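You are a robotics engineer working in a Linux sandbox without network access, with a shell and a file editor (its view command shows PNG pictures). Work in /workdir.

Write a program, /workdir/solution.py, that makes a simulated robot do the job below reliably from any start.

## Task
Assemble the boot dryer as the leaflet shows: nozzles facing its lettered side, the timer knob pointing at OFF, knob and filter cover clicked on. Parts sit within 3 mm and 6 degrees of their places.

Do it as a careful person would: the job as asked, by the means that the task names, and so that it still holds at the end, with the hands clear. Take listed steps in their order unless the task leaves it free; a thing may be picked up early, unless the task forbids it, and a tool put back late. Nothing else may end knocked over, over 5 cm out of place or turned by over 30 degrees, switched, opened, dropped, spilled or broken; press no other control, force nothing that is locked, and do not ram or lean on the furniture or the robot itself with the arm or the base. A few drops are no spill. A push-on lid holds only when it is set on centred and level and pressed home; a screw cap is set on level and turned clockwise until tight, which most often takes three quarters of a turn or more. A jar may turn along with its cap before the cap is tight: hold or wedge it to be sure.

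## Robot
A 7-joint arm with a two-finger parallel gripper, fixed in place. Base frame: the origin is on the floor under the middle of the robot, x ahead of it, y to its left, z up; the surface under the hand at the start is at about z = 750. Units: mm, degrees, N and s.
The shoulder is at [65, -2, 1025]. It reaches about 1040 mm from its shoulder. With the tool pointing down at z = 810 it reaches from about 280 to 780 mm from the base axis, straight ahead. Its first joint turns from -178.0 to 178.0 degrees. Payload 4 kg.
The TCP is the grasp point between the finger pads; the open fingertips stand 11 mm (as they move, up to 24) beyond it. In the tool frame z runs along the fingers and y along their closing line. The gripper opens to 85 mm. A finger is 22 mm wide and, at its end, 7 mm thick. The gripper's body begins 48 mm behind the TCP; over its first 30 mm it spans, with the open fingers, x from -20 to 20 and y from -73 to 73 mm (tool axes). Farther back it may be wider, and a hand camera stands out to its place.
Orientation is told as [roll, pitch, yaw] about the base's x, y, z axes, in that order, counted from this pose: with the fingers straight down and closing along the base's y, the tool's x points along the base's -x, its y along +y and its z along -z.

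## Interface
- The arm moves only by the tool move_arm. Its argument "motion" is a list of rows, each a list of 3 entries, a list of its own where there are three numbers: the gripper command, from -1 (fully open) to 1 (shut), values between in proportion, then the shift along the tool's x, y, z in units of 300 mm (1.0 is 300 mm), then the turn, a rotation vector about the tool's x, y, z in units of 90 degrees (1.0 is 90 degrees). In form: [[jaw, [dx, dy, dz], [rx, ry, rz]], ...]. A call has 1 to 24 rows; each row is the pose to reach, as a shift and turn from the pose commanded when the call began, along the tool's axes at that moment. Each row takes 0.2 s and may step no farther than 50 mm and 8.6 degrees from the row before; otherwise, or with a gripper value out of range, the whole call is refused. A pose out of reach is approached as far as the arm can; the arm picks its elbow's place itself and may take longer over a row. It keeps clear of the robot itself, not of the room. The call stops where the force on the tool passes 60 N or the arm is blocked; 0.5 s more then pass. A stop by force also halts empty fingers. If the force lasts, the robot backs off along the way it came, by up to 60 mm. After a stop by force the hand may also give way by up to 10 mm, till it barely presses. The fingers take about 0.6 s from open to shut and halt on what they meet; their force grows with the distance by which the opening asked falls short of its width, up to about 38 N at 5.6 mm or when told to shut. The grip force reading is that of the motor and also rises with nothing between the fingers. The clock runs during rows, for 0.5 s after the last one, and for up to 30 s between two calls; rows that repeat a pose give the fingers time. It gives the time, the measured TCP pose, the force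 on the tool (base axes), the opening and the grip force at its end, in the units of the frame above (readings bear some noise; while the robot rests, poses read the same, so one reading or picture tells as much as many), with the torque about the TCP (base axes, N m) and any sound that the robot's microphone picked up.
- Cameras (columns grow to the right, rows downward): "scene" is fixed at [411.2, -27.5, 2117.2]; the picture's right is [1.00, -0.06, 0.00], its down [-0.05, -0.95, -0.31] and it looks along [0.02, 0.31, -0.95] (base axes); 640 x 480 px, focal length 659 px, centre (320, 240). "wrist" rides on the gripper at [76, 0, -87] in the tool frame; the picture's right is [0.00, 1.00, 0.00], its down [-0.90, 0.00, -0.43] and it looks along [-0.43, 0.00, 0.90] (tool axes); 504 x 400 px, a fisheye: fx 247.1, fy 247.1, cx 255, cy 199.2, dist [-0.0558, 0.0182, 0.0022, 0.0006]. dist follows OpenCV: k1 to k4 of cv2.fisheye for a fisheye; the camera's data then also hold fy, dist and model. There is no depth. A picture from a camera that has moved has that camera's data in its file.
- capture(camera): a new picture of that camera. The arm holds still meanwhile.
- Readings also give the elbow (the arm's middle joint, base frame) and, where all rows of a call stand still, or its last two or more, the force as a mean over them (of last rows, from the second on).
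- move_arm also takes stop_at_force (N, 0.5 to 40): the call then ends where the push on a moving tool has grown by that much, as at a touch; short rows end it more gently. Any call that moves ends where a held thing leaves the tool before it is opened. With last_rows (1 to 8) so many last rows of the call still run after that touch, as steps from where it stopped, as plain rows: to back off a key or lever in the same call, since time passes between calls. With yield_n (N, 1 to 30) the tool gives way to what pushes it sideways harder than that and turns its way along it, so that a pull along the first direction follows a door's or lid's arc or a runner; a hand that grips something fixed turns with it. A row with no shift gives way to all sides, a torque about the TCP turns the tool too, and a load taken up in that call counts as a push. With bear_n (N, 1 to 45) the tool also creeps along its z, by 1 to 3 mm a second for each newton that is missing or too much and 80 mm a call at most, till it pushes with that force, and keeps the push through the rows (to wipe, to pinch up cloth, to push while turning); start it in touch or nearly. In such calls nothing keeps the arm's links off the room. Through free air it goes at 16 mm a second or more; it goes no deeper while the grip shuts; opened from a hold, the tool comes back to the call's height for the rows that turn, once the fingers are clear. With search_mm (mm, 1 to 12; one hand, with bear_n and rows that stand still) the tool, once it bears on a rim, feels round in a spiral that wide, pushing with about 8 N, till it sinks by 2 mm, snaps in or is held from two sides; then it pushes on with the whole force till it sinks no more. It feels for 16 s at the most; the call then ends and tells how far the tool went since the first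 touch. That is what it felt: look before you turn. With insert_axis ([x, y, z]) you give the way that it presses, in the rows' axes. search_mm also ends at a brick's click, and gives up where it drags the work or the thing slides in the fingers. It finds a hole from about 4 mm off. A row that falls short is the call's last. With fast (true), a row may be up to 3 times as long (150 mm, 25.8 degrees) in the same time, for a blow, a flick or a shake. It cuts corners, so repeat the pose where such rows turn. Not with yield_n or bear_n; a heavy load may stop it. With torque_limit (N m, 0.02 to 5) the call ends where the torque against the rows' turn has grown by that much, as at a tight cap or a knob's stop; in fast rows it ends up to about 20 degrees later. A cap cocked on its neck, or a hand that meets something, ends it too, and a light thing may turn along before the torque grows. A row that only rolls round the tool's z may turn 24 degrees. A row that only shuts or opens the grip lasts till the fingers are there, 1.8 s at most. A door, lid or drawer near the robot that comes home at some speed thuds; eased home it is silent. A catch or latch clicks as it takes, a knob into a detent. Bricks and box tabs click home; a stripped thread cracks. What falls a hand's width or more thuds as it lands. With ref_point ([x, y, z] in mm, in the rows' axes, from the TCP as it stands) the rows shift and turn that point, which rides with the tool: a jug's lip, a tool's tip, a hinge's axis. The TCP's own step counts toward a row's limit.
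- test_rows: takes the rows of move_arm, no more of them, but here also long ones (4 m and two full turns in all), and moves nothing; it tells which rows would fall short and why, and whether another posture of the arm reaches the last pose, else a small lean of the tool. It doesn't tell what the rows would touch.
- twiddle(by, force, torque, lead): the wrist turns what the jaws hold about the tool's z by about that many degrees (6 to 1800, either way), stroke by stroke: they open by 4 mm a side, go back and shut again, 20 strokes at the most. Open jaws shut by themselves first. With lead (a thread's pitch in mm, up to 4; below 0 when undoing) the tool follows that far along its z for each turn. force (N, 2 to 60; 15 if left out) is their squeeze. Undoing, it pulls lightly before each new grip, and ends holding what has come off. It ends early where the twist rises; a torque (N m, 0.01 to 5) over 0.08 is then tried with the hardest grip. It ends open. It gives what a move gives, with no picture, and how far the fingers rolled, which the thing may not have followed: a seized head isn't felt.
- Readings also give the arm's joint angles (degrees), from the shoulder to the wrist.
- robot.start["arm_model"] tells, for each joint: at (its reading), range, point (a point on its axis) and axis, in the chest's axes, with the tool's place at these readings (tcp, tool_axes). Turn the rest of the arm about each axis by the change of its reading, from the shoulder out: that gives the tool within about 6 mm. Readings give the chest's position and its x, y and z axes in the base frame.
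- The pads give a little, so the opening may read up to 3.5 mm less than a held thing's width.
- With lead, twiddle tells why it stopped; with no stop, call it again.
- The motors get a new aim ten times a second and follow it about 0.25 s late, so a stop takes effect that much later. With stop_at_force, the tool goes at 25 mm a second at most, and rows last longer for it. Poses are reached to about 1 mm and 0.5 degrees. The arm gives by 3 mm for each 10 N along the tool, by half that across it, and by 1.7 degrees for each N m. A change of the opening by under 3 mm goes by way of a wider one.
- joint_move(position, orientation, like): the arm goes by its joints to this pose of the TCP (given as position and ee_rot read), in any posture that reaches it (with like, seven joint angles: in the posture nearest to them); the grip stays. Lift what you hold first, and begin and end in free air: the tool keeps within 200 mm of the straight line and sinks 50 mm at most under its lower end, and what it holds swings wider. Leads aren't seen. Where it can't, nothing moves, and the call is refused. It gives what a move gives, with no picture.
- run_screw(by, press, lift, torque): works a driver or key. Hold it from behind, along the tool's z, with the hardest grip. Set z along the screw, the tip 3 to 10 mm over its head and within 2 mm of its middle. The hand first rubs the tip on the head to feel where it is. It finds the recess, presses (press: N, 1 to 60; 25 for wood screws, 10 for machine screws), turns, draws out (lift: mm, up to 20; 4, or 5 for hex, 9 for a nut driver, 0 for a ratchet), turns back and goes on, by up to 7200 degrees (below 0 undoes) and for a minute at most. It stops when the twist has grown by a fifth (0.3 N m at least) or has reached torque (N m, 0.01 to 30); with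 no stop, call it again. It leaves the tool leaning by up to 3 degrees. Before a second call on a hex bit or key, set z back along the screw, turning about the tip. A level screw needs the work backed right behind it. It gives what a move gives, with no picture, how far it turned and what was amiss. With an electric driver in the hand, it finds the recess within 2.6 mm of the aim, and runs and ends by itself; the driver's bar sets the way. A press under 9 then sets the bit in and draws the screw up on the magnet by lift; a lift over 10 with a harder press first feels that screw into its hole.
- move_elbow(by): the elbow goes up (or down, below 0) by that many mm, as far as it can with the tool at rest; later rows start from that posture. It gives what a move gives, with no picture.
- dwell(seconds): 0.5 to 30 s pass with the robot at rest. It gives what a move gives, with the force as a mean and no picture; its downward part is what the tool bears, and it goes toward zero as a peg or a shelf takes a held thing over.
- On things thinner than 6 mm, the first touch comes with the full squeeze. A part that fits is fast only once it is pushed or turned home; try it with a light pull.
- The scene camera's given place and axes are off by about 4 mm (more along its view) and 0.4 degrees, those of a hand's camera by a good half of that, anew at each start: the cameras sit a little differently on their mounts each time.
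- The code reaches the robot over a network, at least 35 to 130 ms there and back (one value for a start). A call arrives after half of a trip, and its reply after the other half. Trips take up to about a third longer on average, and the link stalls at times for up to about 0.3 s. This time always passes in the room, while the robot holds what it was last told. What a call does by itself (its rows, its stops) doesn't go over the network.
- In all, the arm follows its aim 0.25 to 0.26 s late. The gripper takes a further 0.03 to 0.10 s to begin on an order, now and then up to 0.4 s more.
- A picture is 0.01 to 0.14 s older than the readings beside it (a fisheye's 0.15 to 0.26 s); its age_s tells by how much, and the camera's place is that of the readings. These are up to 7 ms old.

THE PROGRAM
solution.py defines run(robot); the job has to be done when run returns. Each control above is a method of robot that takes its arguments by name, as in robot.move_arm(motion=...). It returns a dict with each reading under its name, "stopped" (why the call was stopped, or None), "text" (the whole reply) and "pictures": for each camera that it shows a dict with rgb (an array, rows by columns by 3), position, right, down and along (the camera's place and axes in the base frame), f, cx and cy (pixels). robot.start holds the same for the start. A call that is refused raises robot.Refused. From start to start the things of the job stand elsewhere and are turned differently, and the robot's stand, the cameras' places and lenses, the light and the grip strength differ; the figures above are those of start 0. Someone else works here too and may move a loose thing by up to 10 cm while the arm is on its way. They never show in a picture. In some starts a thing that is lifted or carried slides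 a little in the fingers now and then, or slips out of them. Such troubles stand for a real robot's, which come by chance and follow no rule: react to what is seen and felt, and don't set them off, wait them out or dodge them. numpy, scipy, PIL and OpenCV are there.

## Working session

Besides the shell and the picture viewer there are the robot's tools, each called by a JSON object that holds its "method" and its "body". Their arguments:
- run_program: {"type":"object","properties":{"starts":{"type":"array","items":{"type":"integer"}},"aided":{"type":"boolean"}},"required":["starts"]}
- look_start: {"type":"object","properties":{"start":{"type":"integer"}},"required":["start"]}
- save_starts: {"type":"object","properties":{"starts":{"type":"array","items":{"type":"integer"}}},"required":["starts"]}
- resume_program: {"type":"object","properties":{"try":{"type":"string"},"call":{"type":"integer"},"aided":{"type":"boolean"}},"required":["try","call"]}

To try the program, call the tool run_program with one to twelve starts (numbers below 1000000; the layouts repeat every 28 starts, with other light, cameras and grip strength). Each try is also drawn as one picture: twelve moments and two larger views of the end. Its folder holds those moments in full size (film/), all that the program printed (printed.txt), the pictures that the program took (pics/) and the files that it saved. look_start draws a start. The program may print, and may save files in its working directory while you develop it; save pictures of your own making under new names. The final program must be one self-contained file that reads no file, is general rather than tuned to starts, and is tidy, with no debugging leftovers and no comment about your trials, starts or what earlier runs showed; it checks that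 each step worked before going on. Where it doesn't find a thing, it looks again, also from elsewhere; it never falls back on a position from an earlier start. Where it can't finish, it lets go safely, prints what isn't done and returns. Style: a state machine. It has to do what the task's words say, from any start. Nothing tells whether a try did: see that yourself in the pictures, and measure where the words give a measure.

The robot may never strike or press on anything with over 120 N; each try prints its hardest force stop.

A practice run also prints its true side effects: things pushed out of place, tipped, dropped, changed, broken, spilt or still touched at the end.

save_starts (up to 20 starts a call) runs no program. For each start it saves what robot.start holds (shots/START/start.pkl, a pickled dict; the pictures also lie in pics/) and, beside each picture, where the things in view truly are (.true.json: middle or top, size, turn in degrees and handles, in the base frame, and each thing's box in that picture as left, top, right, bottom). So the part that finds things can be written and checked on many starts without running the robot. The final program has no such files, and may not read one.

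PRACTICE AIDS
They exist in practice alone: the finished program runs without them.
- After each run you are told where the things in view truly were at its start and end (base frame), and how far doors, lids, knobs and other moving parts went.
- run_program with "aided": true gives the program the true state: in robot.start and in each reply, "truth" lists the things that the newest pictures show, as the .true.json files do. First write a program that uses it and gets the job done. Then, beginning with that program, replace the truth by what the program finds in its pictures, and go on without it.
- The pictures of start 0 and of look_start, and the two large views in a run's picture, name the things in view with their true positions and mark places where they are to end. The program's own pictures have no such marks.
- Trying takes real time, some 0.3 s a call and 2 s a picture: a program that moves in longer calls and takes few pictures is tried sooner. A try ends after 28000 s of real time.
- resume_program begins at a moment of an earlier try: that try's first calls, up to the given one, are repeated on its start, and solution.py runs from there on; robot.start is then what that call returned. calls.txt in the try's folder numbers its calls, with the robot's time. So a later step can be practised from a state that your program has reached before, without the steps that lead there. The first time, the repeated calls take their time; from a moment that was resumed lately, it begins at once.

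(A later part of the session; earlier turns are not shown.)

```bash
cd /workdir && cat src/80_job.py
```

```text
# ----------------------------------------------------------------------------
# The job, as a state machine. Each state is a method that returns the next state.
# ----------------------------------------------------------------------------

TABLE_HEIGHT = 750.0
SURVEY_HALF = 520.0
CONVINCING, LIKELY, DOUBTFUL = 0.48, 0.40, 0.27
AIM_TOLERANCE = 3.0
FREE_STEP, LOADED_STEP = 40.0, 20.0     # per row
MOST_SETBACKS = 20                      # for one seat
TRIES_PER_GRASP = 3
ALL_ROUND = ((-15, 10, 100), (0, 40, 0), (0, 0, 0), (15, 10, -100))     # from the left, near, far and right


class State(Enum):
    UNFOLD = auto()
    FIND_BASE = auto()
    SURVEY = auto()
    CHOOSE = auto()
    SEARCH = auto()
    FIND_DRYER = auto()
    SHOVE = auto()
    APPROACH = auto()
    GRASP = auto()
    CARRY = auto()
    ALIGN = auto()
    MEASURE = auto()
    REPLAN = auto()
    LOWER = auto()
    TURN = auto()
    PRESS = auto()
    RELEASE = auto()
    INSPECT = auto()
    REVIEW = auto()
    GIVE_UP = auto()
    WITHDRAW = auto()
    DONE = auto()


class Assembly:
    def __init__(self, robot):
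        self.arm, self.scene = Arm(robot), Scene()
        self.reach = self.arm.reach
        self.move = None        # the transfer in progress
        self.push = None        # the shove in progress
        self.gauge = None       # only while a part is in the hand
        self.views = []         # of the part that is about to be grasped
        self.hints = []         # places to look at for missing parts
        self.misses = 0         # failed tries to seat the part with this grasp
        self.setbacks = 0
        self.searches = 0       # of the whole table, in vain
        self.reviews = 0

    def run(self):
        state = State.UNFOLD
        while state is not State.DONE:
            try:
                state = getattr(self, state.name.lower())()
            except self.arm.robot.Refused as refusal:
                ending = state in (State.GIVE_UP, State.WITHDRAW)
                state = State.DONE if ending else self.setback(f"a call was refused: {refusal}", State.GIVE_UP)

    def setback(self, what, then):
        print(f"Setback: {what}.")
        self.setbacks += 1
        return then if self.setbacks <= MOST_SETBACKS else State.GIVE_UP

    # ---- moving ------------------------------------------------------------

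    @property
    def holding(self):
        return self.gauge is not None

    def planner(self):
        return Planner(self.reach, self.scene, self.move.part if self.holding else None)

    def travel(self, goal):
        arm = self.arm
        if self.holding:
            step, opening, grip = LOADED_STEP, self.move.part.kind.width, self.move.grip
        else:
            step, opening, grip = FREE_STEP, FULL_OPENING * (1 - arm.jaw) / 2, None
        if not arm.follow(self.planner().route(arm.tool, goal, opening, step, grip), step + 5):
            return False
        arm.raise_elbow() if self.holding else arm.mend_posture()
        return arm.follow([goal], step)

    def back_away(self):
        self.arm.follow([self.reach.attainable(backed_off(self.arm.tool, WITHDRAWAL))], LOADED_STEP)

    def rise(self, height):
        self.arm.follow([self.reach.attainable(shifted(self.arm.tool, height * UP))], LOADED_STEP)

    def let_go(self):
        self.arm.ease_off()
        self.arm.grip(self.move.part.kind.width + 12)
        self.gauge = None
        self.back_away()

    def still_holding(self):
        return self.arm.opening > self.move.part.kind.width - 8

    def dropped(self):
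        part, arm = self.move.part, self.arm
        self.gauge, taken_from = None, part.centre
        part.frame = arm.tool @ self.move.grip
        self.lose(part)
        self.hints.append(taken_from)
        arm.grip(FULL_OPENING)
        self.back_away()
        return self.setback(f"the {part.kind.name} slipped out of the fingers", State.CHOOSE)

    # ---- looking -----------------------------------------------------------

    def look_at(self, target, distance, styles):
        views = []
        if not self.holding:
            self.arm.set_opening(FULL_OPENING)
        for tool in self.planner().viewpoints(target, distance, styles):
            if self.travel(tool):
                views.append(self.arm.look())
        return views

    def look_from_above(self, *polar):
        arm, goal = self.arm, self.reach.attainable(self.reach.from_polar(*polar))
        raised = self.reach.attainable(shifted(arm.tool, max(goal[2, 3] - arm.tool[2, 3], 0) * UP))
        if not arm.follow([raised, *self.reach.arc(raised, goal)]):
            arm.jump(goal)
        arm.mend_posture()
        return arm.look()

    def ranked(self, matches):
        """The matches for which there is room, with their scores lowered for doubts, the best first."""
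        matches = [(score - self.scene.doubt(part), part) for score, part in matches if self.scene.has_room_for(part)]
        return sorted((match for match in matches if match[0] > DOUBTFUL), key=lambda match: -match[0])

    def take_stock(self, views):
        """Note the parts that stand round the base, the things that look like them, and doubtful places."""
        scene, middle = self.scene, self.scene.base[:3, 3]
        for kind in (NOZZLE, COVER, EXTENSION, TUBE, FILTER, KNOB):
            matches = self.ranked(find_upright(views, kind, middle, SURVEY_HALF, scene.floor, scene.bodies()))
            for score, part in sorted(matches, key=lambda match: flat_distance(match[1].centre, middle) / 2000 - match[0]):
                if not scene.has_room_for(part):
                    continue
                if scene.missing(kind) <= 0:
                    scene.refuted.append(part.centre)
                elif score > CONVINCING:
                    scene.add(part)
                else:
                    self.hints.append(part.centre)

    def sightings(self, views, kind, middle, half):
        """Where the views may show a missing part in any pose, as (score, thing), the best first."""
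        scene, others = self.scene, self.scene.bodies()
        matches = find_upright(views, kind, middle, half, scene.floor, others)
        matches += find_fallen(views, kind, middle, half, Relief(scene, scene.points()), others)
        for seat in scene.open_seats():
            if seat.kind is kind and flat_distance(scene.place_of(seat)[:3, 3], middle) < half:
                part = Thing(kind, scene.place_of(seat), True)
                rim, seen = quality(views, (WELL_RIM, scene.base))
                matches.append(((0.75 - rim) * min(seen, 1), part) if kind is FILTER else rated(views, part, others))
        return self.ranked(matches)

    def study(self, suspect):
        """Look at a supposed part from close by, and add the part that is really there."""
        scene, kind = self.scene, suspect.kind
        scene.loose.append(suspect)
        views = self.look_at(suspect.centre, 220, ALL_ROUND)
        scene.loose.remove(suspect)
        for score, part in self.sightings(views, kind, suspect.centre, 60)[:1] if views else []:
            if score > LIKELY:
                facing = max(views, key=lambda view: abs(unit(view.eye - part.centre) @ part.frame[:3, 2]))
                part.frame = right_way_round(facing, part)
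                return scene.add(part)
        scene.refuted.append(suspect.centre)

    def lose(self, part):
        """Forget where a part is, and note where to look for it."""
        scene = self.scene
        scene.ceiling = max(0 if scene.complete else scene.ceiling, part.centre[2] + part.kind.shape.radius)
        scene.loose.remove(part)
        self.hints.insert(0, part.centre)

    def held_bodies(self, view):
        return [(self.move.part.kind.shape, view.tool @ self.move.grip)] if self.holding else []

    def parts_in_place(self, views, focus):
        """Check the loose parts around focus against new pictures; follow or forget those that have moved."""
        scene, unchanged = self.scene, True
        for part in [part for part in scene.loose if flat_distance(part.centre, focus) < 190]:
            others = scene.bodies(part)
            _, score, seen = refit(views, part, others)
            if seen < 0.6 or score > DOUBTFUL:
                continue
            unchanged = False
            starts = turned_about(part.frame, part.centre, span(0 if part.upright else 10, 5))
            score, moved = rated(views, replace(part, frame=scan(views, part.kind.shape, starts, 24, 3, others)[0]), others)
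            if score > CONVINCING and not part.propped:
                part.frame = moved.frame
            else:
                print(f"The {part.kind.name} is no longer where it was.")
                self.lose(part)
        return unchanged

    def dryer_in_place(self, views, about=None):
        """Check the dryer against new pictures; with about, also refine its pose around that point."""
        scene = self.scene
        others = scene.bodies(self.move.part if self.holding else None)[1:] + self.held_bodies(views[0])
        pivot = scene.base if about is None else pose(about)
        frame = fit(views, scene.dryer, pivot, [3, 3, 0, 0, 0, 1], others)
        score, seen = quality(views, (scene.dryer[0], frame), others)
        if about is not None and score > CONVINCING and seen > 0.4:
            self.relocate_dryer(frame)
        return score > DOUBTFUL or seen < 0.4

    def relocate_dryer(self, frame):
        if self.move and self.move.seat:
            self.move.goal = frame @ inverse(self.scene.base) @ self.move.goal
        self.scene.base = frame

    def seated_pose(self, views, seat):
        """The pose of the part in a seat, or None if the views do not show it there."""
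        kind, frame, others = seat.kind, self.scene.place_of(seat), self.scene.bodies()
        if kind is FILTER:      # it shows only by hiding the well's rim
            score, seen = quality(views, (WELL_RIM, self.scene.base))
            return frame if score < 0.55 and seen > 0.3 else None
        if kind is NOZZLE:
            frame = scan(views, kind.shape, turned_about(frame, frame[:3, 3], span(40, 5)), 0, 2, others)[0]
        frame = fit(views, (kind.shape, frame), frame, [0.6, 0.6, 0.6, 0.3, 0.3, 5 * (kind is NOZZLE)], others)
        score, seen = quality(views, (kind.shape, frame), others)
        if score < DOUBTFUL and seen > 0.5:
            return None
        aims = [pointer_heading(view, frame) for view in views] if kind is KNOB else []
        aims = [wrap(aim + 90) for aim in aims if aim is not None]
        return frame @ pose(rotation=yawed(np.median(aims))) if aims else frame

    def fault_at(self, views, seat):
        """What is wrong with the part in a seat, or None. A part that points the wrong way counts as loose."""
        scene = self.scene
        frame = self.seated_pose(views, seat)
        if frame is None:
            scene.loose.append(Thing(seat.kind, shifted(scene.place_of(seat), seat.depth * UP)))
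            self.lose(scene.loose[-1])
            return f"the {seat.kind.name} is not in its seat"
        askew = wrap(heading(frame[:, 0]) - heading(scene.base[:, 0]))
        if seat.kind.directed and abs(askew) > AIM_TOLERANCE:
            scene.add(Thing(seat.kind, frame))
            return f"the {seat.kind.name} is turned by {askew:.0f} degrees"
        return None

    # ---- states: finding things --------------------------------------------

    def unfold(self):
        """Rise above everything on the table and turn the camera outward."""
        arm = self.arm
        arm.look()
        arm.follow([shifted(arm.tool, max(TABLE_HEIGHT + SURVEY_HEIGHT + 60 - arm.tool[2, 3], 0) * UP)])
        bearing = self.reach.polar(arm.tool)[0]
        for distance in (450, 400, 500):
            if arm.jump(self.reach.from_polar(bearing, distance, TABLE_HEIGHT + SURVEY_HEIGHT + 50, 0, 30)):
                break
        return State.FIND_BASE

    def find_base(self):
        bearing = self.reach.polar(self.arm.tool)[0]
        for outward, change in itertools.product((30, 45), (0, 35, -35, -70, 70, 105, -105)):
            polar = np.clip(bearing + change, -165, 165), 450, TABLE_HEIGHT + SURVEY_HEIGHT + 30, 0, outward
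            self.arm.jump(self.reach.from_polar(*polar))
            self.scene.base = find_base([self.look_from_above(*polar)], TABLE_HEIGHT)
            if self.scene.base is not None:
                return State.SURVEY
        return self.setback("the base was not found", State.GIVE_UP)

    def survey(self):
        """Look all round the base, calibrate the camera on it, and map the table."""
        scene, lens = self.scene, self.arm.lens
        bearing, distance = self.reach.polar(scene.base @ pose(rotation=TOOL_DOWN))[:2]
        aside, height = np.degrees(220 / distance), scene.floor + SURVEY_HEIGHT
        views = [self.look_from_above(bearing + side * aside, reach, height, 0, outward, twist)
                 for side, reach, outward, twist in (
                     (0, distance - 80, 15, 100), (1, distance - 120, 25, 0), (1.2, 330, 15, 0), (-1.2, 330, 15, 0),
                     (-1, distance - 120, 25, 0), (0, distance - 80, 15, -100), (0, distance - 150, 25, 0))]
        base = find_base(views[-1:], scene.floor)
        if base is None:
            return self.setback("the base is no longer where it was", State.FIND_BASE)

        def calibrate(frame, pictures):
            return fit(pictures, (BASE.shape, frame), frame, [20, 20, 10, 0, 0, 10], reaches=(5, 3, 2, 1.5, 1.5),
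                       lens_slack=[3, 3, 3, 0.4, 0.4, 0.4, 0.5])

        scene.base = calibrate(base, views)
        scene.leaflet = find_leaflet([views[k] for k in (0, 1, 4, 5)], scene.base)
        scene.base = calibrate(scene.base, views + self.look_at(
            apply(scene.base, (0, 0, DECK_HEIGHT)), 230, ((0, 30, 0), (20, 10, 120), (-20, 10, -120))))
        if quality(views, scene.dryer)[0] < 0.6:
            lens[:] = 0
            return self.setback("the pictures of the base do not agree", State.SURVEY)
        fixed = scene.bodies()
        self.take_stock(views)
        scene.map_table(TableMap(views, scene.base[:3, 3], SURVEY_HALF, scene.floor, fixed))
        return State.CHOOSE

    def search(self):
        """Look for missing parts: first where they were last seen, then all round the base."""
        scene = self.scene
        around = [apply(scene.base, yawed(angle) @ (radius, 0, 0)) for radius in (220, 420) for angle in range(0, 360, 45)]
        around.sort(key=lambda place: flat_distance(place, self.hints[0] if self.hints else scene.base[:3, 3]))
        visited = []
        for place in self.hints + around + [scene.base[:3, 3]]:
            target = np.r_[place[:2], scene.floor + DECK_HEIGHT * scene.on_deck(place)]
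            reachable = scene.inside(target) > -FARTHEST_ASTRAY * 0.7 and 200 < flat_distance(target, self.reach.shoulder) < 1000
            if scene.complete or not reachable or any(flat_distance(target, other) < 90 for other in visited):
                continue
            visited.append(target)
            if views := self.look_at(target, 320 - 60 * self.searches, ALL_ROUND):
                if not self.dryer_in_place(views):
                    return State.FIND_DRYER
                self.parts_in_place(views, target)
                self.gather(views, target)
        self.hints = []
        kind = scene.open_seats()[0].kind
        if all(part.kind is not kind for part in scene.loose):
            self.searches += 1
            return self.setback(f"the {kind.name} was not found", State.SEARCH if self.searches < 2 else State.GIVE_UP)
        return State.CHOOSE

    def gather(self, views, middle):
        """Add the missing parts that the views show, after a close look at any that does not stand in plain sight."""
        scene, studied = self.scene, []
        for kind in [kind for kind in PART_KINDS if scene.missing(kind) > 0]:
            for score, part in self.sightings(views, kind, middle, 260):
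                fresh = scene.has_room_for(part) and all(flat_distance(part.centre, place) > 40 for place in studied)
                if fresh and scene.missing(kind) > 0 and len(studied) < 3:
                    if score > 0.6 and part.upright and not part.propped:
                        scene.add(part)
                    else:
                        studied.append(part.centre)
                        self.study(part)

    def find_dryer(self):
        scene = self.scene
        for distance, styles in ((380, ALL_ROUND[:2]), (450, ALL_ROUND[2:])):
            views = self.look_at(apply(scene.base, (0, 0, DECK_HEIGHT)), distance, styles)
            frame = find_dryer(views, scene.dryer, [body for view in views for body in self.held_bodies(view)])
            if frame is not None:
                self.relocate_dryer(frame)
                return self.setback("the dryer had to be found again", State.REPLAN if self.holding else State.CHOOSE)
        return self.setback("the dryer was not found again", State.GIVE_UP)

    # ---- states: taking a part ---------------------------------------------

    def choose(self):
        """Pick the next seat in the leaflet's order, and a part and a grasp for it."""
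        scene, seats = self.scene, self.scene.open_seats()
        if not seats:
            return State.REVIEW
        kind = seats[0].kind
        parts = [part for part in scene.loose if part.kind is kind]
        if not parts or self.hints and not scene.complete:
            return State.SEARCH

        def farthest_seat_from(point, sign):
            return max(seats, key=lambda seat: sign * flat_distance(scene.place_of(seat)[:3, 3], point))

        astray = [part for part in parts if scene.on_deck(part.centre) or not part.upright][:1]
        on_deck = astray and scene.on_deck(astray[0].centre)
        seat = farthest_seat_from(astray[0].centre, -1) if on_deck else farthest_seat_from(self.reach.shoulder, 1)
        plan = plan_next(self.reach, scene, astray or parts, seat)
        if plan is None:
            return self.setback(f"there is no way to take the {kind.name} to its place", State.GIVE_UP)
        if isinstance(plan, Shove):
            self.push = plan
            return State.SHOVE
        self.move = plan
        return State.APPROACH

    def shove(self):
        """Push a part gently out of a place where the fingers cannot take it."""
        arm, push, part = self.arm, self.push, self.push.part
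        arm.set_opening(0)
        if self.travel(self.planner().standoff(push.start)):
            if not self.parts_in_place([arm.look()], part.centre):
                return self.setback("things have moved", State.CHOOSE)
            if arm.follow([push.start], 10, stop_at_force=4):
                arm.follow([shifted(push.start, push.shift)], 4, stop_at_force=4)
                part.frame = shifted(part.frame, arm.tool[:3, 3] - push.start[:3, 3])
                arm.follow([shifted(arm.tool, -5 * unit(push.shift))], stop_at_force=4)
            else:
                self.scene.note_obstacle(arm.tool, 0)
        self.back_away()
        self.lose(part)
        return self.setback(f"the {part.kind.name} lay where it could not be grasped", State.CHOOSE)

    def approach(self):
        """Go to just behind the grasp and check the part and its neighbours from there."""
        move, part, scene = self.move, self.move.part, self.scene
        self.arm.set_opening(move.opening)
        if not self.travel(self.planner().standoff(move.pick)):
            self.back_away()
            return self.setback(f"the way to the {part.kind.name} is blocked", State.CHOOSE)
        view = self.arm.look()
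        if not self.dryer_in_place([view]):
            return State.FIND_DRYER
        if not self.parts_in_place([view], part.centre):
            return self.setback("things have moved", State.CHOOSE)
        planned, self.views = part.frame, [view]
        part.frame = refit(self.views, part, scene.bodies(part))[0]
        part.frame = right_way_round(view, part)
        if part.kind is KNOB and part.upright:
            aim = pointer_heading(view, part.frame)
            if aim is None:
                scene.set_aside(part)
                self.hints = [scene.base[:3, 3]]
                return self.setback("this red thing has no pointer", State.CHOOSE)
            part.frame = part.frame @ pose(rotation=yawed(aim + 90))
        change = inverse(planned) @ part.frame
        if np.linalg.norm(change[:3, 3]) > 5 or np.linalg.norm(turn_vector(change)) > 5:
            return State.CHOOSE
        return State.GRASP

    def grasp(self):
        arm, move, part = self.arm, self.move, self.move.part
        if not arm.follow([move.pick], 10, stop_at_force=6):
            self.scene.note_obstacle(arm.tool, move.opening)
            self.back_away()
            return self.setback(f"the fingers met something beside the {part.kind.name}", State.CHOOSE)
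        view = arm.look()
        others = self.scene.bodies(part)
        part.frame = refit(self.views + [view], part, others)[0]
        _, score, seen = refit([view], part, others)
        if score < DOUBTFUL and seen > 0.4:
            self.back_away()
            self.lose(part)
            return self.setback(f"the {part.kind.name} is not between the fingers", State.CHOOSE)
        if np.linalg.norm(move.pick[:3, 3] - arm.tool[:3, 3]) > 1.2:
            arm.follow([move.pick], 3, stop_at_force=6)
        arm.grip(0)
        if abs(arm.opening - part.kind.width) > 5:
            arm.grip(move.opening)
            self.back_away()
            self.lose(part)
            self.scene.refuted += [part.centre] * part.propped
            return self.setback(f"the fingers did not close on the {part.kind.name} as they should", State.CHOOSE)
        grip = inverse(arm.tool) @ part.frame
        grip[1, 3] = move.grip[1, 3]
        self.gauge, self.misses, arm.clicked = GripGauge(arm.look(), part, grip), 0, False
        move.grip = self.gauge.first_grip
        if move.grip is not grip:
            return self.setback(f"the {part.kind.name} has shifted as the fingers closed", State.REPLAN)
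        in_its_seat = move.seat and np.linalg.norm(part.frame[:3, 3] - move.goal[:3, 3]) < 3 and part.upright
        return State.TURN if in_its_seat and (part.kind.directed or part.kind.clicks) else State.CARRY

    # ---- states: putting it in its place -----------------------------------

    def carry(self):
        arrived = self.travel(self.move.hover)
        if not self.still_holding():
            return self.dropped()
        if not arrived:
            self.rise(40)
            return self.setback("the way to the place is blocked", State.CARRY)
        return State.ALIGN

    def align(self):
        """Check the part in the hand and its place in one picture."""
        move = self.move
        view = self.arm.look()
        if not self.gauge.confirms(view, move.grip):
            return State.MEASURE
        aim = pointer_heading(view.of_held_part(), move.grip) if move.part.kind is KNOB else None
        if aim is not None:
            move.grip = move.grip @ pose(rotation=yawed(aim + 90))
            if abs(wrap(aim + 90)) > 8:
                return self.setback("the knob has turned in the fingers", State.REPLAN)
        return State.LOWER if not move.seat or self.dryer_in_place([view], move.goal[:3, 3]) else State.FIND_DRYER

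    def measure(self):
        """Find out how the part sits in the fingers now."""
        move = self.move
        self.travel(self.planner().against_table(self.arm.tool, move.grip))
        if not self.still_holding():
            return self.dropped()
        grip = self.gauge.measure(self.arm.look(), move.grip)
        if grip is not None:
            move.grip = grip
            return self.setback(f"the {move.part.kind.name} has slid in the fingers", State.REPLAN)
        self.travel(move.hover)
        return State.LOWER if self.still_holding() else self.dropped()

    def replan(self):
        """Find a way on for a part that the hand no longer holds as planned: to its seat, else to the table."""
        move, planner = self.move, self.planner()
        move.part.frame = self.arm.tool @ move.grip
        for seat in (move.seat if self.misses < TRIES_PER_GRASP else None, None):
            if (seat or planner.spots) and (new := planner.as_held(move, seat)).cost < NO_WAY:
                self.move = new
                return State.CARRY
        return self.setback(f"the {move.part.kind.name} cannot be put down as it is held", State.GIVE_UP)

    def lower(self):
        """Feel the part down into its seat, or onto the table."""
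        arm, move, kind, seat = self.arm, self.move, self.move.part.kind, self.move.seat
        fall = 0 if seat and kind.clicks else self.planner().let_go_heights(move.release[None])[0]
        arm.settle(shifted(move.release, max(seat.hover if seat else 5, fall) * UP))

        def remaining():
            return arm.tool[2, 3] - move.release[2, 3] - fall

        def caught():
            return seat and self.still_holding() and not arm.clicked and remaining() > 3 + 2 * kind.clicks

        if self.still_holding():
            arm.push_down(remaining() + 1.5, 5, 1.5)
        if caught():
            arm.push_down(remaining() + 1.5, 8)
        if caught():
            arm.feel_down(8, 5)
        if not self.still_holding():
            return self.dropped()
        if seat and kind.clicks:
            return State.PRESS if remaining() < 6 else self.missed()
        return State.RELEASE if not seat or remaining() < max(3, seat.depth - 8 - fall) else self.missed()

    def missed(self):
        self.arm.follow([self.move.hover], 5, stop_at_force=20)
        if not self.still_holding():
            return self.dropped()
        self.misses += 1
        return self.setback(f"the {self.move.part.kind.name} did not go home",
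                            State.MEASURE if self.misses < TRIES_PER_GRASP else State.REPLAN)

    def turn(self):
        """Turn a part that is already in its seat to where it should point."""
        move = self.move
        if move.part.kind.directed:
            angle = wrap(heading(move.goal[:, 0]) - heading(move.part.frame[:, 0]))
            steps = np.linspace(0, angle, int(abs(angle) / 3) + 2)[1:]
            self.arm.follow(turned_about(self.arm.tool, move.part.frame[:3, 3], steps), torque_limit=0.5)
        if move.part.kind.clicks:
            self.arm.push_down(6, 14)
        return State.RELEASE

    def press(self):
        """Press the cover or the knob on until it clicks."""
        for force in (14, 20, 26):
            if not self.arm.clicked:
                self.arm.push_down(0.3 * force + 1, force)
        if not self.still_holding():
            return self.dropped()
        return State.RELEASE if self.arm.clicked else self.missed()

    def release(self):
        self.let_go()
        return State.INSPECT

    def inspect(self):
        move, part, scene = self.move, self.move.part, self.scene
        view = self.arm.look()
        if move.seat is None:
            part.frame, part.propped = move.goal, False
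            part.frame = refit([view], part, scene.bodies(part))[0]
            self.parts_in_place([view], part.centre)
            return self.setback(f"the {part.kind.name} had to be set down on the way", State.CHOOSE)
        scene.loose.remove(part)
        fault = self.fault_at([view], move.seat)
        if fault:
            return self.setback(fault, State.CHOOSE)
        scene.filled.append(move.seat)
        self.setbacks = self.searches = 0
        print(f"Fitted: {part.kind.name} ({len(scene.filled)} of {len(SEATS)}).")
        return State.CHOOSE

    # ---- states: ending ----------------------------------------------------

    def review(self):
        """Look the finished dryer over from all sides."""
        scene = self.scene
        self.reviews += 1
        views = self.look_at(apply(scene.base, (0, 0, 130)), 300, ALL_ROUND)
        if views and not self.dryer_in_place(views):
            return State.FIND_DRYER
        for seat in reversed(SEATS):
            if seat.kind in (NOZZLE, KNOB, COVER):
                scene.filled.remove(seat)
                fault = self.fault_at(views, seat)
                if fault:
                    return self.setback(fault, State.CHOOSE if self.reviews < 4 else State.GIVE_UP)
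                scene.filled.append(seat)
        print("The boot dryer is assembled.")
        return State.WITHDRAW

    def give_up(self):
        """Set down what the hand holds, and tell what is left."""
        arm, scene = self.arm, self.scene
        if self.holding:
            for spot in self.planner().spots[:1]:
                self.travel(self.reach.attainable(pose((*spot[:2], scene.floor + 150), arm.tool[:3, :3])))
            arm.push_down(arm.tool[2, 3] - scene.floor, 4, 3)
            self.let_go()
        print("Not done: " + ", ".join(seat.kind.name for seat in SEATS if seat not in scene.filled) + ".")
        return State.WITHDRAW

    def withdraw(self):
        if self.scene.base is not None:
            bearing = heading(self.scene.base[:3, 3] - self.reach.shoulder)
            self.travel(self.reach.from_polar(bearing, 380, self.scene.floor + SURVEY_HEIGHT + 50, 0, 20))
        return State.DONE


def run(robot):
    Assembly(robot).run()
```

```bash
cd /workdir && cat src/70_plan.py
```

```text
# ----------------------------------------------------------------------------
# Planning: grasps, places to put a part, and ways between them.
# ----------------------------------------------------------------------------

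LEAST_GAP = 4
GAP_COSTS = ((16, 0.3), (12, 0.6), (8, 1.2), (LEAST_GAP, 4.0))     # for having less than that gap
STOPOVER_COST = 5.0
MOST_LEAN = 72.0
PARTS_TOP = 100.0       # no loose part stands taller
SURVEY_HEIGHT = 315.0   # of the TCP over the table; clears the leaflets
CARRYING_GAP = 30.0     # under a carried part: it has not far to fall, and room to slide
LOOK_HEIGHT = 15.0      # above a seat's hover height, for the first look at it
SHOVE_RUN_UP = 7.0
WITHDRAWAL = 60.0       # of the open hand from a part that it has let go
SPINS = np.array([pose(rotation=yawed(angle)) for angle in range(0, 360, 15)])
NO_WAY = np.inf


@lru_cache(maxsize=32)
def hand_points(opening):
    """Points on the surface of the hand."""
    points = []
    for boxes, spacing in ((finger_boxes(opening)[:-2], 12), (finger_boxes(opening)[-2:] + HOUSING_BOXES, 24)):
        for low, high in boxes:
            ticks = [np.linspace(a, b, int((b - a) / spacing) + 2) for a, b in zip(low, high)]
            grid = np.array(list(itertools.product(*ticks)))
            points.append(grid[np.any((grid == low) | (grid == high), 1)])
    return np.vstack(points)


def hand_gap(tool, opening, points):
    """The distance from the hand to the nearest of the points."""
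    low, high = np.array(finger_boxes(opening) + HOUSING_BOXES, float).transpose(1, 0, 2)[:, :, None]
    local = apply(inverse(tool), points)
    return np.linalg.norm(np.maximum(np.maximum(low - local, local - high), 0), axis=-1).min()


@dataclass
class Grasps:
    """Tool poses in a part's frame. Those of one family differ only by a turn about the part's axis."""
    tools: np.ndarray
    costs: np.ndarray
    families: np.ndarray

    def best_kin(self, costs):
        """For each grasp, the index of the cheapest one in its family."""
        order = np.lexsort((costs, self.families))
        return order[np.searchsorted(self.families[order], self.families)]


@lru_cache(maxsize=None)
def grasps_of(kind):
    """The grasps with the pads flat on the part's sides."""
    def fits(tool):
        return (hand_gap(tool, kind.width + 6, kind.shape.cloud) > 0.5 and
                all(hand_gap(backed_off(tool, back), kind.width + 12, kind.shape.cloud) > 2.5 for back in (20, 40)))

    found = []
    for (rank, hold), lean in itertools.product(enumerate(kind.holds), range(-180, 180, 10)):
        section = pose((0, -hold.ahead, hold.height), turn([hold.tilt, 0, 0]))
        tools = backed_off(section @ SPINS @ pose(rotation=turn([0, lean, 0]) @ TOOL_DOWN),
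                           tip_length(kind.width) - hold.overshoot)
        if kind is NOZZLE:
            found += [([tool], 0.6 * rank) for tool in (tools if hold.round else tools[6::12]) if fits(tool)]
        elif fits(tools[0]):
            found.append((tools, 0.6 * rank))
    rows = [(tool, cost, family) for family, (tools, cost) in enumerate(found) for tool in tools]
    return Grasps(*map(np.array, zip(*rows)))


def hover_height(seat):
    return (seat.hover if seat else 5) + LOOK_HEIGHT


@dataclass
class Transfer:
    """A plan to take a part to a seat, or to a place on the table if seat is None."""
    part: Thing
    grip: np.ndarray        # the part's pose in the tool frame
    opening: float          # of the fingers as they come down around it
    goal: np.ndarray        # the part's pose in its place
    seat: Seat
    cost: float

    @property
    def pick(self):
        return self.part.frame @ inverse(self.grip)

    @property
    def release(self):
        return self.goal @ inverse(self.grip)

    @property
    def hover(self):
        return shifted(self.release, hover_height(self.seat) * UP)


@dataclass
class Shove:
    """A plan to push a part with the shut fingers to where it can be grasped."""
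    part: Thing
    start: np.ndarray       # of the tool
    shift: np.ndarray
    cost: float


class Planner:
    """Plans the handling of one part (or none) among the other things as they stand now."""

    def __init__(self, reach, scene, part=None):
        self.reach, self.scene, self.part = reach, scene, part
        points, suspects = scene.points(part), [scene.clutter]
        if not scene.complete:      # a lost part may be anywhere on top of the dryer
            above = apply(scene.base, scene.dryer[0].cloud) + PARTS_TOP * UP
            suspects.append(np.minimum(above, (np.inf, np.inf, scene.ceiling)))
        self.known, self.all = Relief(scene, points), Relief(scene, np.vstack([points, *suspects]))

    # ---- costs of stacks of tool poses -------------------------------------

    def arm_points(self, tools, opening):
        """Points on the hand and on the underside of the forearm."""
        wrists, elbows = self.reach.wrist(tools), self.reach.postures(tools)[2]
        axis = np.linspace(wrists, (wrists + elbows) / 2, 5, axis=1)
        underside = np.vstack([ring(55, 0, sides=8), ring(40, -40, sides=8), ring(0, -55, sides=1)])
        forearm = (axis[:, :, None] + underside).reshape(len(tools), -1, 3)
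        return np.hstack([apply(tools, hand_points(round(opening))), forearm])

    def strain(self, tools):
        """The cost of poses by their lean and by how near they take the arm to its limits."""
        possible, joints, _ = self.reach.postures(tools)
        lean, bend, twist = 180 - tilt_of(tools), joints[:, 3], np.abs(joints[:, 6])
        costs = ((lean / 30) ** 2 + 2 * np.maximum(-tools[:, 2, 0], 0) + ramp(bend, 35, 15) + ramp(bend, 130, 142)
                 + 0.2 * (twist / 180) ** 2 + ramp(twist, 140, 170))
        for nearby in (backed_off(tools, 70), shifted(tools, 45 * UP)):
            possible &= self.reach.postures(nearby)[0]
        return np.where(possible & (lean < MOST_LEAN), costs, NO_WAY)

    def handling(self, tools, opening):
        """The cost of coming to these poses, or of leaving them, along the fingers."""
        costs = self.strain(tools)
        tight = np.flatnonzero(costs < NO_WAY)
        if len(tight):
            points = np.hstack([self.arm_points(backed_off(tools[tight], back), opening) for back in (0, 30, 65)])
            for relief, (gap, cost) in zip((self.all,) * len(GAP_COSTS) + (self.known,), (*GAP_COSTS, (LEAST_GAP, NO_WAY))):
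                short = relief.shortfall(points, gap) > 0
                tight, points = tight[short], points[short]
                costs[tight] += cost
        return costs

    def let_go_heights(self, tools):
        """How far above its place the part has to be let go, so that the fingers stay clear."""
        points = apply(tools, hand_points(round(self.part.kind.width + 12)))
        return np.maximum(self.known.shortfall(points, LEAST_GAP) + 0.01, 0)

    def placing(self, tools, seat, most_fall):
        """The cost of putting the part down with these poses."""
        costs = self.strain(tools)
        fair = np.flatnonzero(costs < NO_WAY)
        heights = self.let_go_heights(tools[fair]) if most_fall else np.zeros(len(fair))
        costs[fair] = self.handling(shifted(tools[fair], np.minimum(heights, most_fall)[:, None] * UP),
                                    self.part.kind.width + 12) + heights / (10 if seat else 2)
        return costs

    def seating(self, grasps, seat):
        """For each grasp, the cost of seating the part and the tool's pose for it."""
        tools = self.scene.place_of(seat) @ grasps.tools
        costs = self.placing(tools, seat, 0 if seat.kind.clicks else seat.depth - 7)
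        kin = slice(None) if seat.kind.directed else grasps.best_kin(costs)
        return costs[kin], tools[kin]

    def picking(self, frame):
        """For each of the part's grasps, the cost of taking it so and the opening to come with."""
        grasps = grasps_of(self.part.kind)
        openings = np.minimum(self.part.kind.width + np.array([24, 12]), FULL_OPENING)
        costs = np.array([self.handling(frame @ grasps.tools, opening) + k for k, opening in enumerate(openings)])
        sight = np.linspace(CAMERA_IN_TOOL[:3, 3], (0, 0, 15), 12)[:-3]
        blind = self.known.shortfall(apply(frame @ grasps.tools, sight), 8) > 0
        return costs.min(0) + grasps.costs + 2 * blind, openings[costs.argmin(0)]

    # ---- ways to the seat --------------------------------------------------

    def table_grid(self, spacing, inside):
        ticks = span(RELIEF_HALF, spacing)
        places = self.scene.base[:3, 3] + [(x, y, 0) for x in ticks for y in ticks]
        return places[self.scene.inside(places) > inside]

    @cached_property
    def spots(self):
        """Free places on the table: where the part is, and the roomiest ones near it."""
        part, places = self.part, self.table_grid(15, 25)
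        room = self.all.room(places)
        merit = np.minimum(room, 120) - 0.1 * flat_distance(places, part.centre)
        fallen = not part.upright and self.all.room(part.centre) > part.kind.shape.radius + 8
        chosen = [part.centre] if fallen and self.scene.inside(part.centre) > 0 else []
        for k in np.argsort(-merit):
            if len(chosen) < 8 and room[k] > part.kind.shape.radius + 15 and all(
                    flat_distance(places[k], other) > 70 for other in chosen):
                chosen.append(places[k])
        return chosen

    @cached_property
    def stopovers(self):
        """Resting poses of the part at the free places."""
        part, kind = self.part, self.part.kind
        rotations = list(SPINS[:None if kind is NOZZLE else 1, :3, :3])
        if not part.upright:
            lying = max(kind.rests, key=lambda rest: rest[2] @ part.frame[2, :3]) if kind is NOZZLE else ON_SIDE
            rotations += list(SPINS[::2, :3, :3] @ lying)
        if kind.clicks and tilt_of(part.frame) > 100:
            rotations.append(INVERTED)
        return [Thing(kind, resting_pose(kind, rotation, spot, self.scene.floor))
                for spot in self.spots for rotation in rotations]

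    def setting_down(self, grasps, most_fall=0):
        """For each stopover and grasp, the cost of that pose, and the best grasp of the same family."""
        costs = np.array([self.placing(stop.frame @ grasps.tools, None, most_fall) for stop in self.stopovers])
        return costs, np.array([grasps.best_kin(row) for row in costs])

    def costs_onward(self, seat):
        """For each stopover, the cost of the way from there to the seat."""
        grasps = grasps_of(self.part.kind)
        costs, kin = self.setting_down(grasps)
        seating = self.seating(grasps, seat)[0]
        seating = np.array([seating[grasps.best_kin(seating)] + (0 if stop.ready else NO_WAY) for stop in self.stopovers])
        onward = np.full(len(costs), NO_WAY)
        for _ in range(4):
            by_table = (np.take_along_axis(costs, kin, 1) + onward[:, None]).min(0)
            onward = (costs + grasps.costs + np.minimum(seating, by_table)).min(1) + STOPOVER_COST
        return onward

    def to_seat(self, grasps, picking, openings, seat):
        """The best transfer straight to the seat; its cost is NO_WAY if there is none."""
        costs, tools = self.seating(grasps, seat)
        k = np.argmin(costs + picking)
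        grip = inverse(grasps.tools[k])
        return Transfer(self.part, grip, openings[k], tools[k] @ grip, seat, costs[k] + picking[k])

    def to_table(self, grasps, picking, openings, onward, most_fall=0):
        """The best transfer to a stopover, given the cost of going on from each."""
        costs, kin = self.setting_down(grasps, most_fall)
        ways = np.array([flat_distance(stop.centre, self.part.centre) / 300 for stop in self.stopovers])
        costs = np.take_along_axis(costs, kin, 1) + picking + (onward + ways)[:, None]
        stop, k = np.unravel_index(costs.argmin(), costs.shape)
        grip = inverse(grasps.tools[k])
        release = self.stopovers[stop].frame @ grasps.tools[kin[stop, k]]
        return Transfer(self.part, grip, openings[k], release @ grip, None, costs[stop, k])

    def direct(self, seat):
        picking, openings = self.picking(self.part.frame)
        way = flat_distance(self.part.centre, self.scene.place_of(seat)[:3, 3]) / 300
        return self.to_seat(grasps_of(self.part.kind), picking + (way if self.part.ready else NO_WAY), openings, seat)

    def indirect(self, seat):
        return self.to_table(grasps_of(self.part.kind), *self.picking(self.part.frame), self.costs_onward(seat))

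    def out_of_the_way(self, place):
        """A transfer that clears the part away from a place."""
        onward = [NO_WAY if flat_distance(stop.centre, place) < 150 else 3 * (not stop.upright) for stop in self.stopovers]
        return self.to_table(grasps_of(self.part.kind), *self.picking(self.part.frame), np.array(onward))

    def as_held(self, move, seat):
        """The best way on for a part that is already in the hand: to the seat if one is given, or to the table."""
        spins = SPINS[:1 if self.part.kind is NOZZLE else None]
        grasps = Grasps(spins @ inverse(move.grip), None, np.zeros(len(spins), int))
        picking, openings = np.r_[0, np.full(len(spins) - 1, NO_WAY)], [move.opening] * len(spins)
        if seat:
            return self.to_seat(grasps, picking, openings, seat)
        onward = np.array([8.0 * (not stop.upright) for stop in self.stopovers])
        return self.to_table(grasps, picking, openings, onward, 15)

    def pushing_poses(self, way):
        """Poses of the shut hand just behind the part, for a push along a level direction."""
        cloud = apply(self.part.frame, self.part.kind.shape.cloud)
        leans = [turn([*lean, 0]) for lean in itertools.product(span(45, 9), repeat=2) if np.hypot(*lean) <= 45]
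        tools = np.array([pose(rotation=lean @ yawed(heading(way) + angle) @ TOOL_DOWN)
                          for lean in leans for angle in range(0, 360, 45)])
        tools = backed_off(shifted(tools, self.part.centre), tip_length(0))
        hand = apply(tools, hand_points(0))
        rise = cloud[:, 2].min() + 7 - hand[..., 2].min(1)
        lead = np.where(hand[..., 2] + rise[:, None] < cloud[:, 2].max() + 3, hand @ way, -np.inf).max(1)
        return shifted(tools, np.outer(rise, UP) + np.outer((cloud @ way).min() - lead - SHOVE_RUN_UP, way))

    def shoves(self):
        """Pushes towards places where the part can be grasped. Those that would set it rolling cost more."""
        part = self.part
        rolls = part.kind is not NOZZLE and 45 < tilt_of(part.frame) < 135
        for angle in range(0, 360, 45):
            way = yawed(heading(part.frame[:, 2]) + angle)[:, 0]
            front = part.centre + way * ((apply(part.frame, part.kind.shape.corners) - part.centre) @ way).max()
            tools, stroke = self.pushing_poses(way), None
            costs, risk = self.handling(tools, 0), 8 if rolls and angle % 180 else 0
            for distance in range(20, 240, 20):
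                shift, run = distance * way, (distance + SHOVE_RUN_UP) * way
                pushing = self.handling(shifted(tools, run), 0)
                costs = np.maximum(costs, pushing)
                if costs.min() < NO_WAY:
                    stroke = Shove(part, tools[costs.argmin()], run, costs.min() + risk)
                hemmed = self.all.shortfall((front + shift)[None], 10) > 0
                astray = self.scene.inside(front + shift) < min(self.scene.inside(front), 0) - 30
                if hemmed or astray or not stroke or pushing.min() == NO_WAY:
                    break
                picking = np.sort(self.picking(shifted(part.frame, shift))[0])[2]
                yield replace(stroke, cost=stroke.cost + picking + distance / 40)

    # ---- ways through the air ----------------------------------------------

    def standoff(self, tool):
        """The pose behind a grasp from which the hand looks, clear above the loose parts."""
        rise = self.scene.floor + PARTS_TOP + 12 - apply(tool, hand_points(FULL_OPENING))[:, 2].min()
        choices = (backed_off(tool, back) for back in np.linspace(np.clip(rise / -tool[2, 2], 70, 125), 70, 4))
        return next((choice for choice in choices if self.reach.posture(choice)[0]), backed_off(tool, 70))

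    def lift(self, tools, opening, grip=None):
        """How far the poses must rise: a load stays low, an empty hand above all loose parts."""
        points = self.arm_points(tools, opening)
        if grip is None:
            height = PARTS_TOP + 35
        else:
            height, points = CARRYING_GAP, np.hstack([points, apply(tools @ grip, self.part.kind.shape.cloud[::3])])
        return np.maximum(self.all.shortfall(points, 18) + 12, self.scene.floor + height - points[..., 2].min(1))

    def cleared(self, tool, opening, grip=None):
        """A pose near this one that is attainable and clear of everything."""
        for _ in range(3):
            tool = self.reach.attainable(shifted(tool, max(self.lift(tool[None], opening, grip)[0], 0) * UP))
        return tool

    def against_table(self, tool, grip):
        """A pose near this one from which the camera sees the held part with bare table behind it."""
        centre = apply(tool @ grip, self.part.kind.shape.centre)
        ray = unit(centre - apply(tool, CAMERA_IN_TOOL[:3, 3]))
        behind = centre + ray * min((centre[2] - self.scene.floor) / max(-ray[2], 0.1), 250)
        places = self.table_grid(20, 0)
        place = places[np.argmax(np.minimum(self.all.room(places), 55) - 0.15 * flat_distance(places, behind))]
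        return self.cleared(shifted(tool, (place - behind) * (1, 1, 0)), self.part.kind.width, grip)

    def viewpoints(self, target, distance, styles):
        """Free tool poses that look at target, one for each (sideways lean, outward lean, twist)."""
        bearing = heading(target - self.reach.shoulder)
        aim = CAMERA_IN_TOOL[:3, 3] + turn([0, -14, 0]) @ UP * distance
        for style in styles:
            rotation = self.reach.from_polar(bearing, 0, 0, *style)[:3, :3]
            tool = pose(target - rotation @ aim, rotation)
            if self.scene.borders is not None and self.scene.inside(tool[:3, 3]) < -120:
                tool[2, 3] = max(tool[2, 3], self.scene.floor + SURVEY_HEIGHT)
            yield self.cleared(self.reach.attainable(tool), FULL_OPENING)

    def route(self, start, goal, opening, step, grip=None):
        """Poses that rise from start and lead to above goal. A load goes where a fall would do least harm."""
        def way(via):
            tools = self.reach.track(start, goal, step, via)
            heights = np.r_[start[2, 3], start[2, 3] + self.lift(tools, opening, grip), goal[2, 3]]
            heights = np.max([heights[:-2], heights[1:-1], heights[2:]], 0)
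            run = np.cumsum(np.r_[0, flat_distance(tools[1:, :3, 3], tools[:-1, :3, 3]) + 5])
            tools[:, 2, 3] = np.max(heights - np.abs(run - run[:, None]), 1)
            harm = 1 + 20 * ~self.reach.postures(tools)[0] + (tools[:, 2, 3] - min(start[2, 3], goal[2, 3])) / 40
            if grip is not None:
                places = apply(tools @ grip, self.part.kind.shape.centre[None])[:, 0]
                harm *= 1 + ramp(self.scene.inside(places), 50, -50) + (self.all.heights[self.all.cells(places)] > 0)
            return np.trapezoid(harm, run), tools

        detours = [] if self.scene.borders is None else self.table_grid(150 if grip is None else 60, 0)
        length = flat_distance(start[:3, 3], goal[:3, 3])
        ways = [way([place]) for place in detours
                if flat_distance(start[:3, 3], place) + flat_distance(place, goal[:3, 3]) < 1.5 * length + 50]
        tools = min([way([]), *ways], key=lambda option: option[0])[1]
        possible = self.reach.postures(tools)[0]
        return [tool if fine else self.cleared(tool, opening, grip) for tool, fine in zip(tools, possible)]


def plan_next(reach, scene, parts, seat):
    """The next transfer or shove towards filling the seat with one of the parts, or None."""
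    def cheapest(moves):
        return min((move for move in moves if move.cost < NO_WAY), key=lambda move: move.cost, default=None)

    def clear_a_neighbour():
        neighbours = [other for other in scene.loose if 0 < flat_distance(other.centre, part.centre) < 150]
        for other in sorted(neighbours, key=lambda other: flat_distance(other.centre, part.centre)):
            planner = Planner(reach, scene, other)
            if planner.spots and (move := cheapest([planner.out_of_the_way(part.centre)])):
                return move
        return None

    planners = [Planner(reach, scene, part) for part in parts]
    moves = [planner.direct(seat) for planner in planners]
    if min(move.cost for move in moves) > STOPOVER_COST + 2:
        moves += [planner.indirect(seat) for planner in planners if planner.spots]
    if cheapest(moves):
        return cheapest(moves)
    part = parts[0]
    if Planner(reach, replace(scene, loose=[part]), part).picking(part.frame)[0].min() < 5:
        return clear_a_neighbour() or cheapest(planners[0].shoves())
    return cheapest(planners[0].shoves()) or clear_a_neighbour()
```

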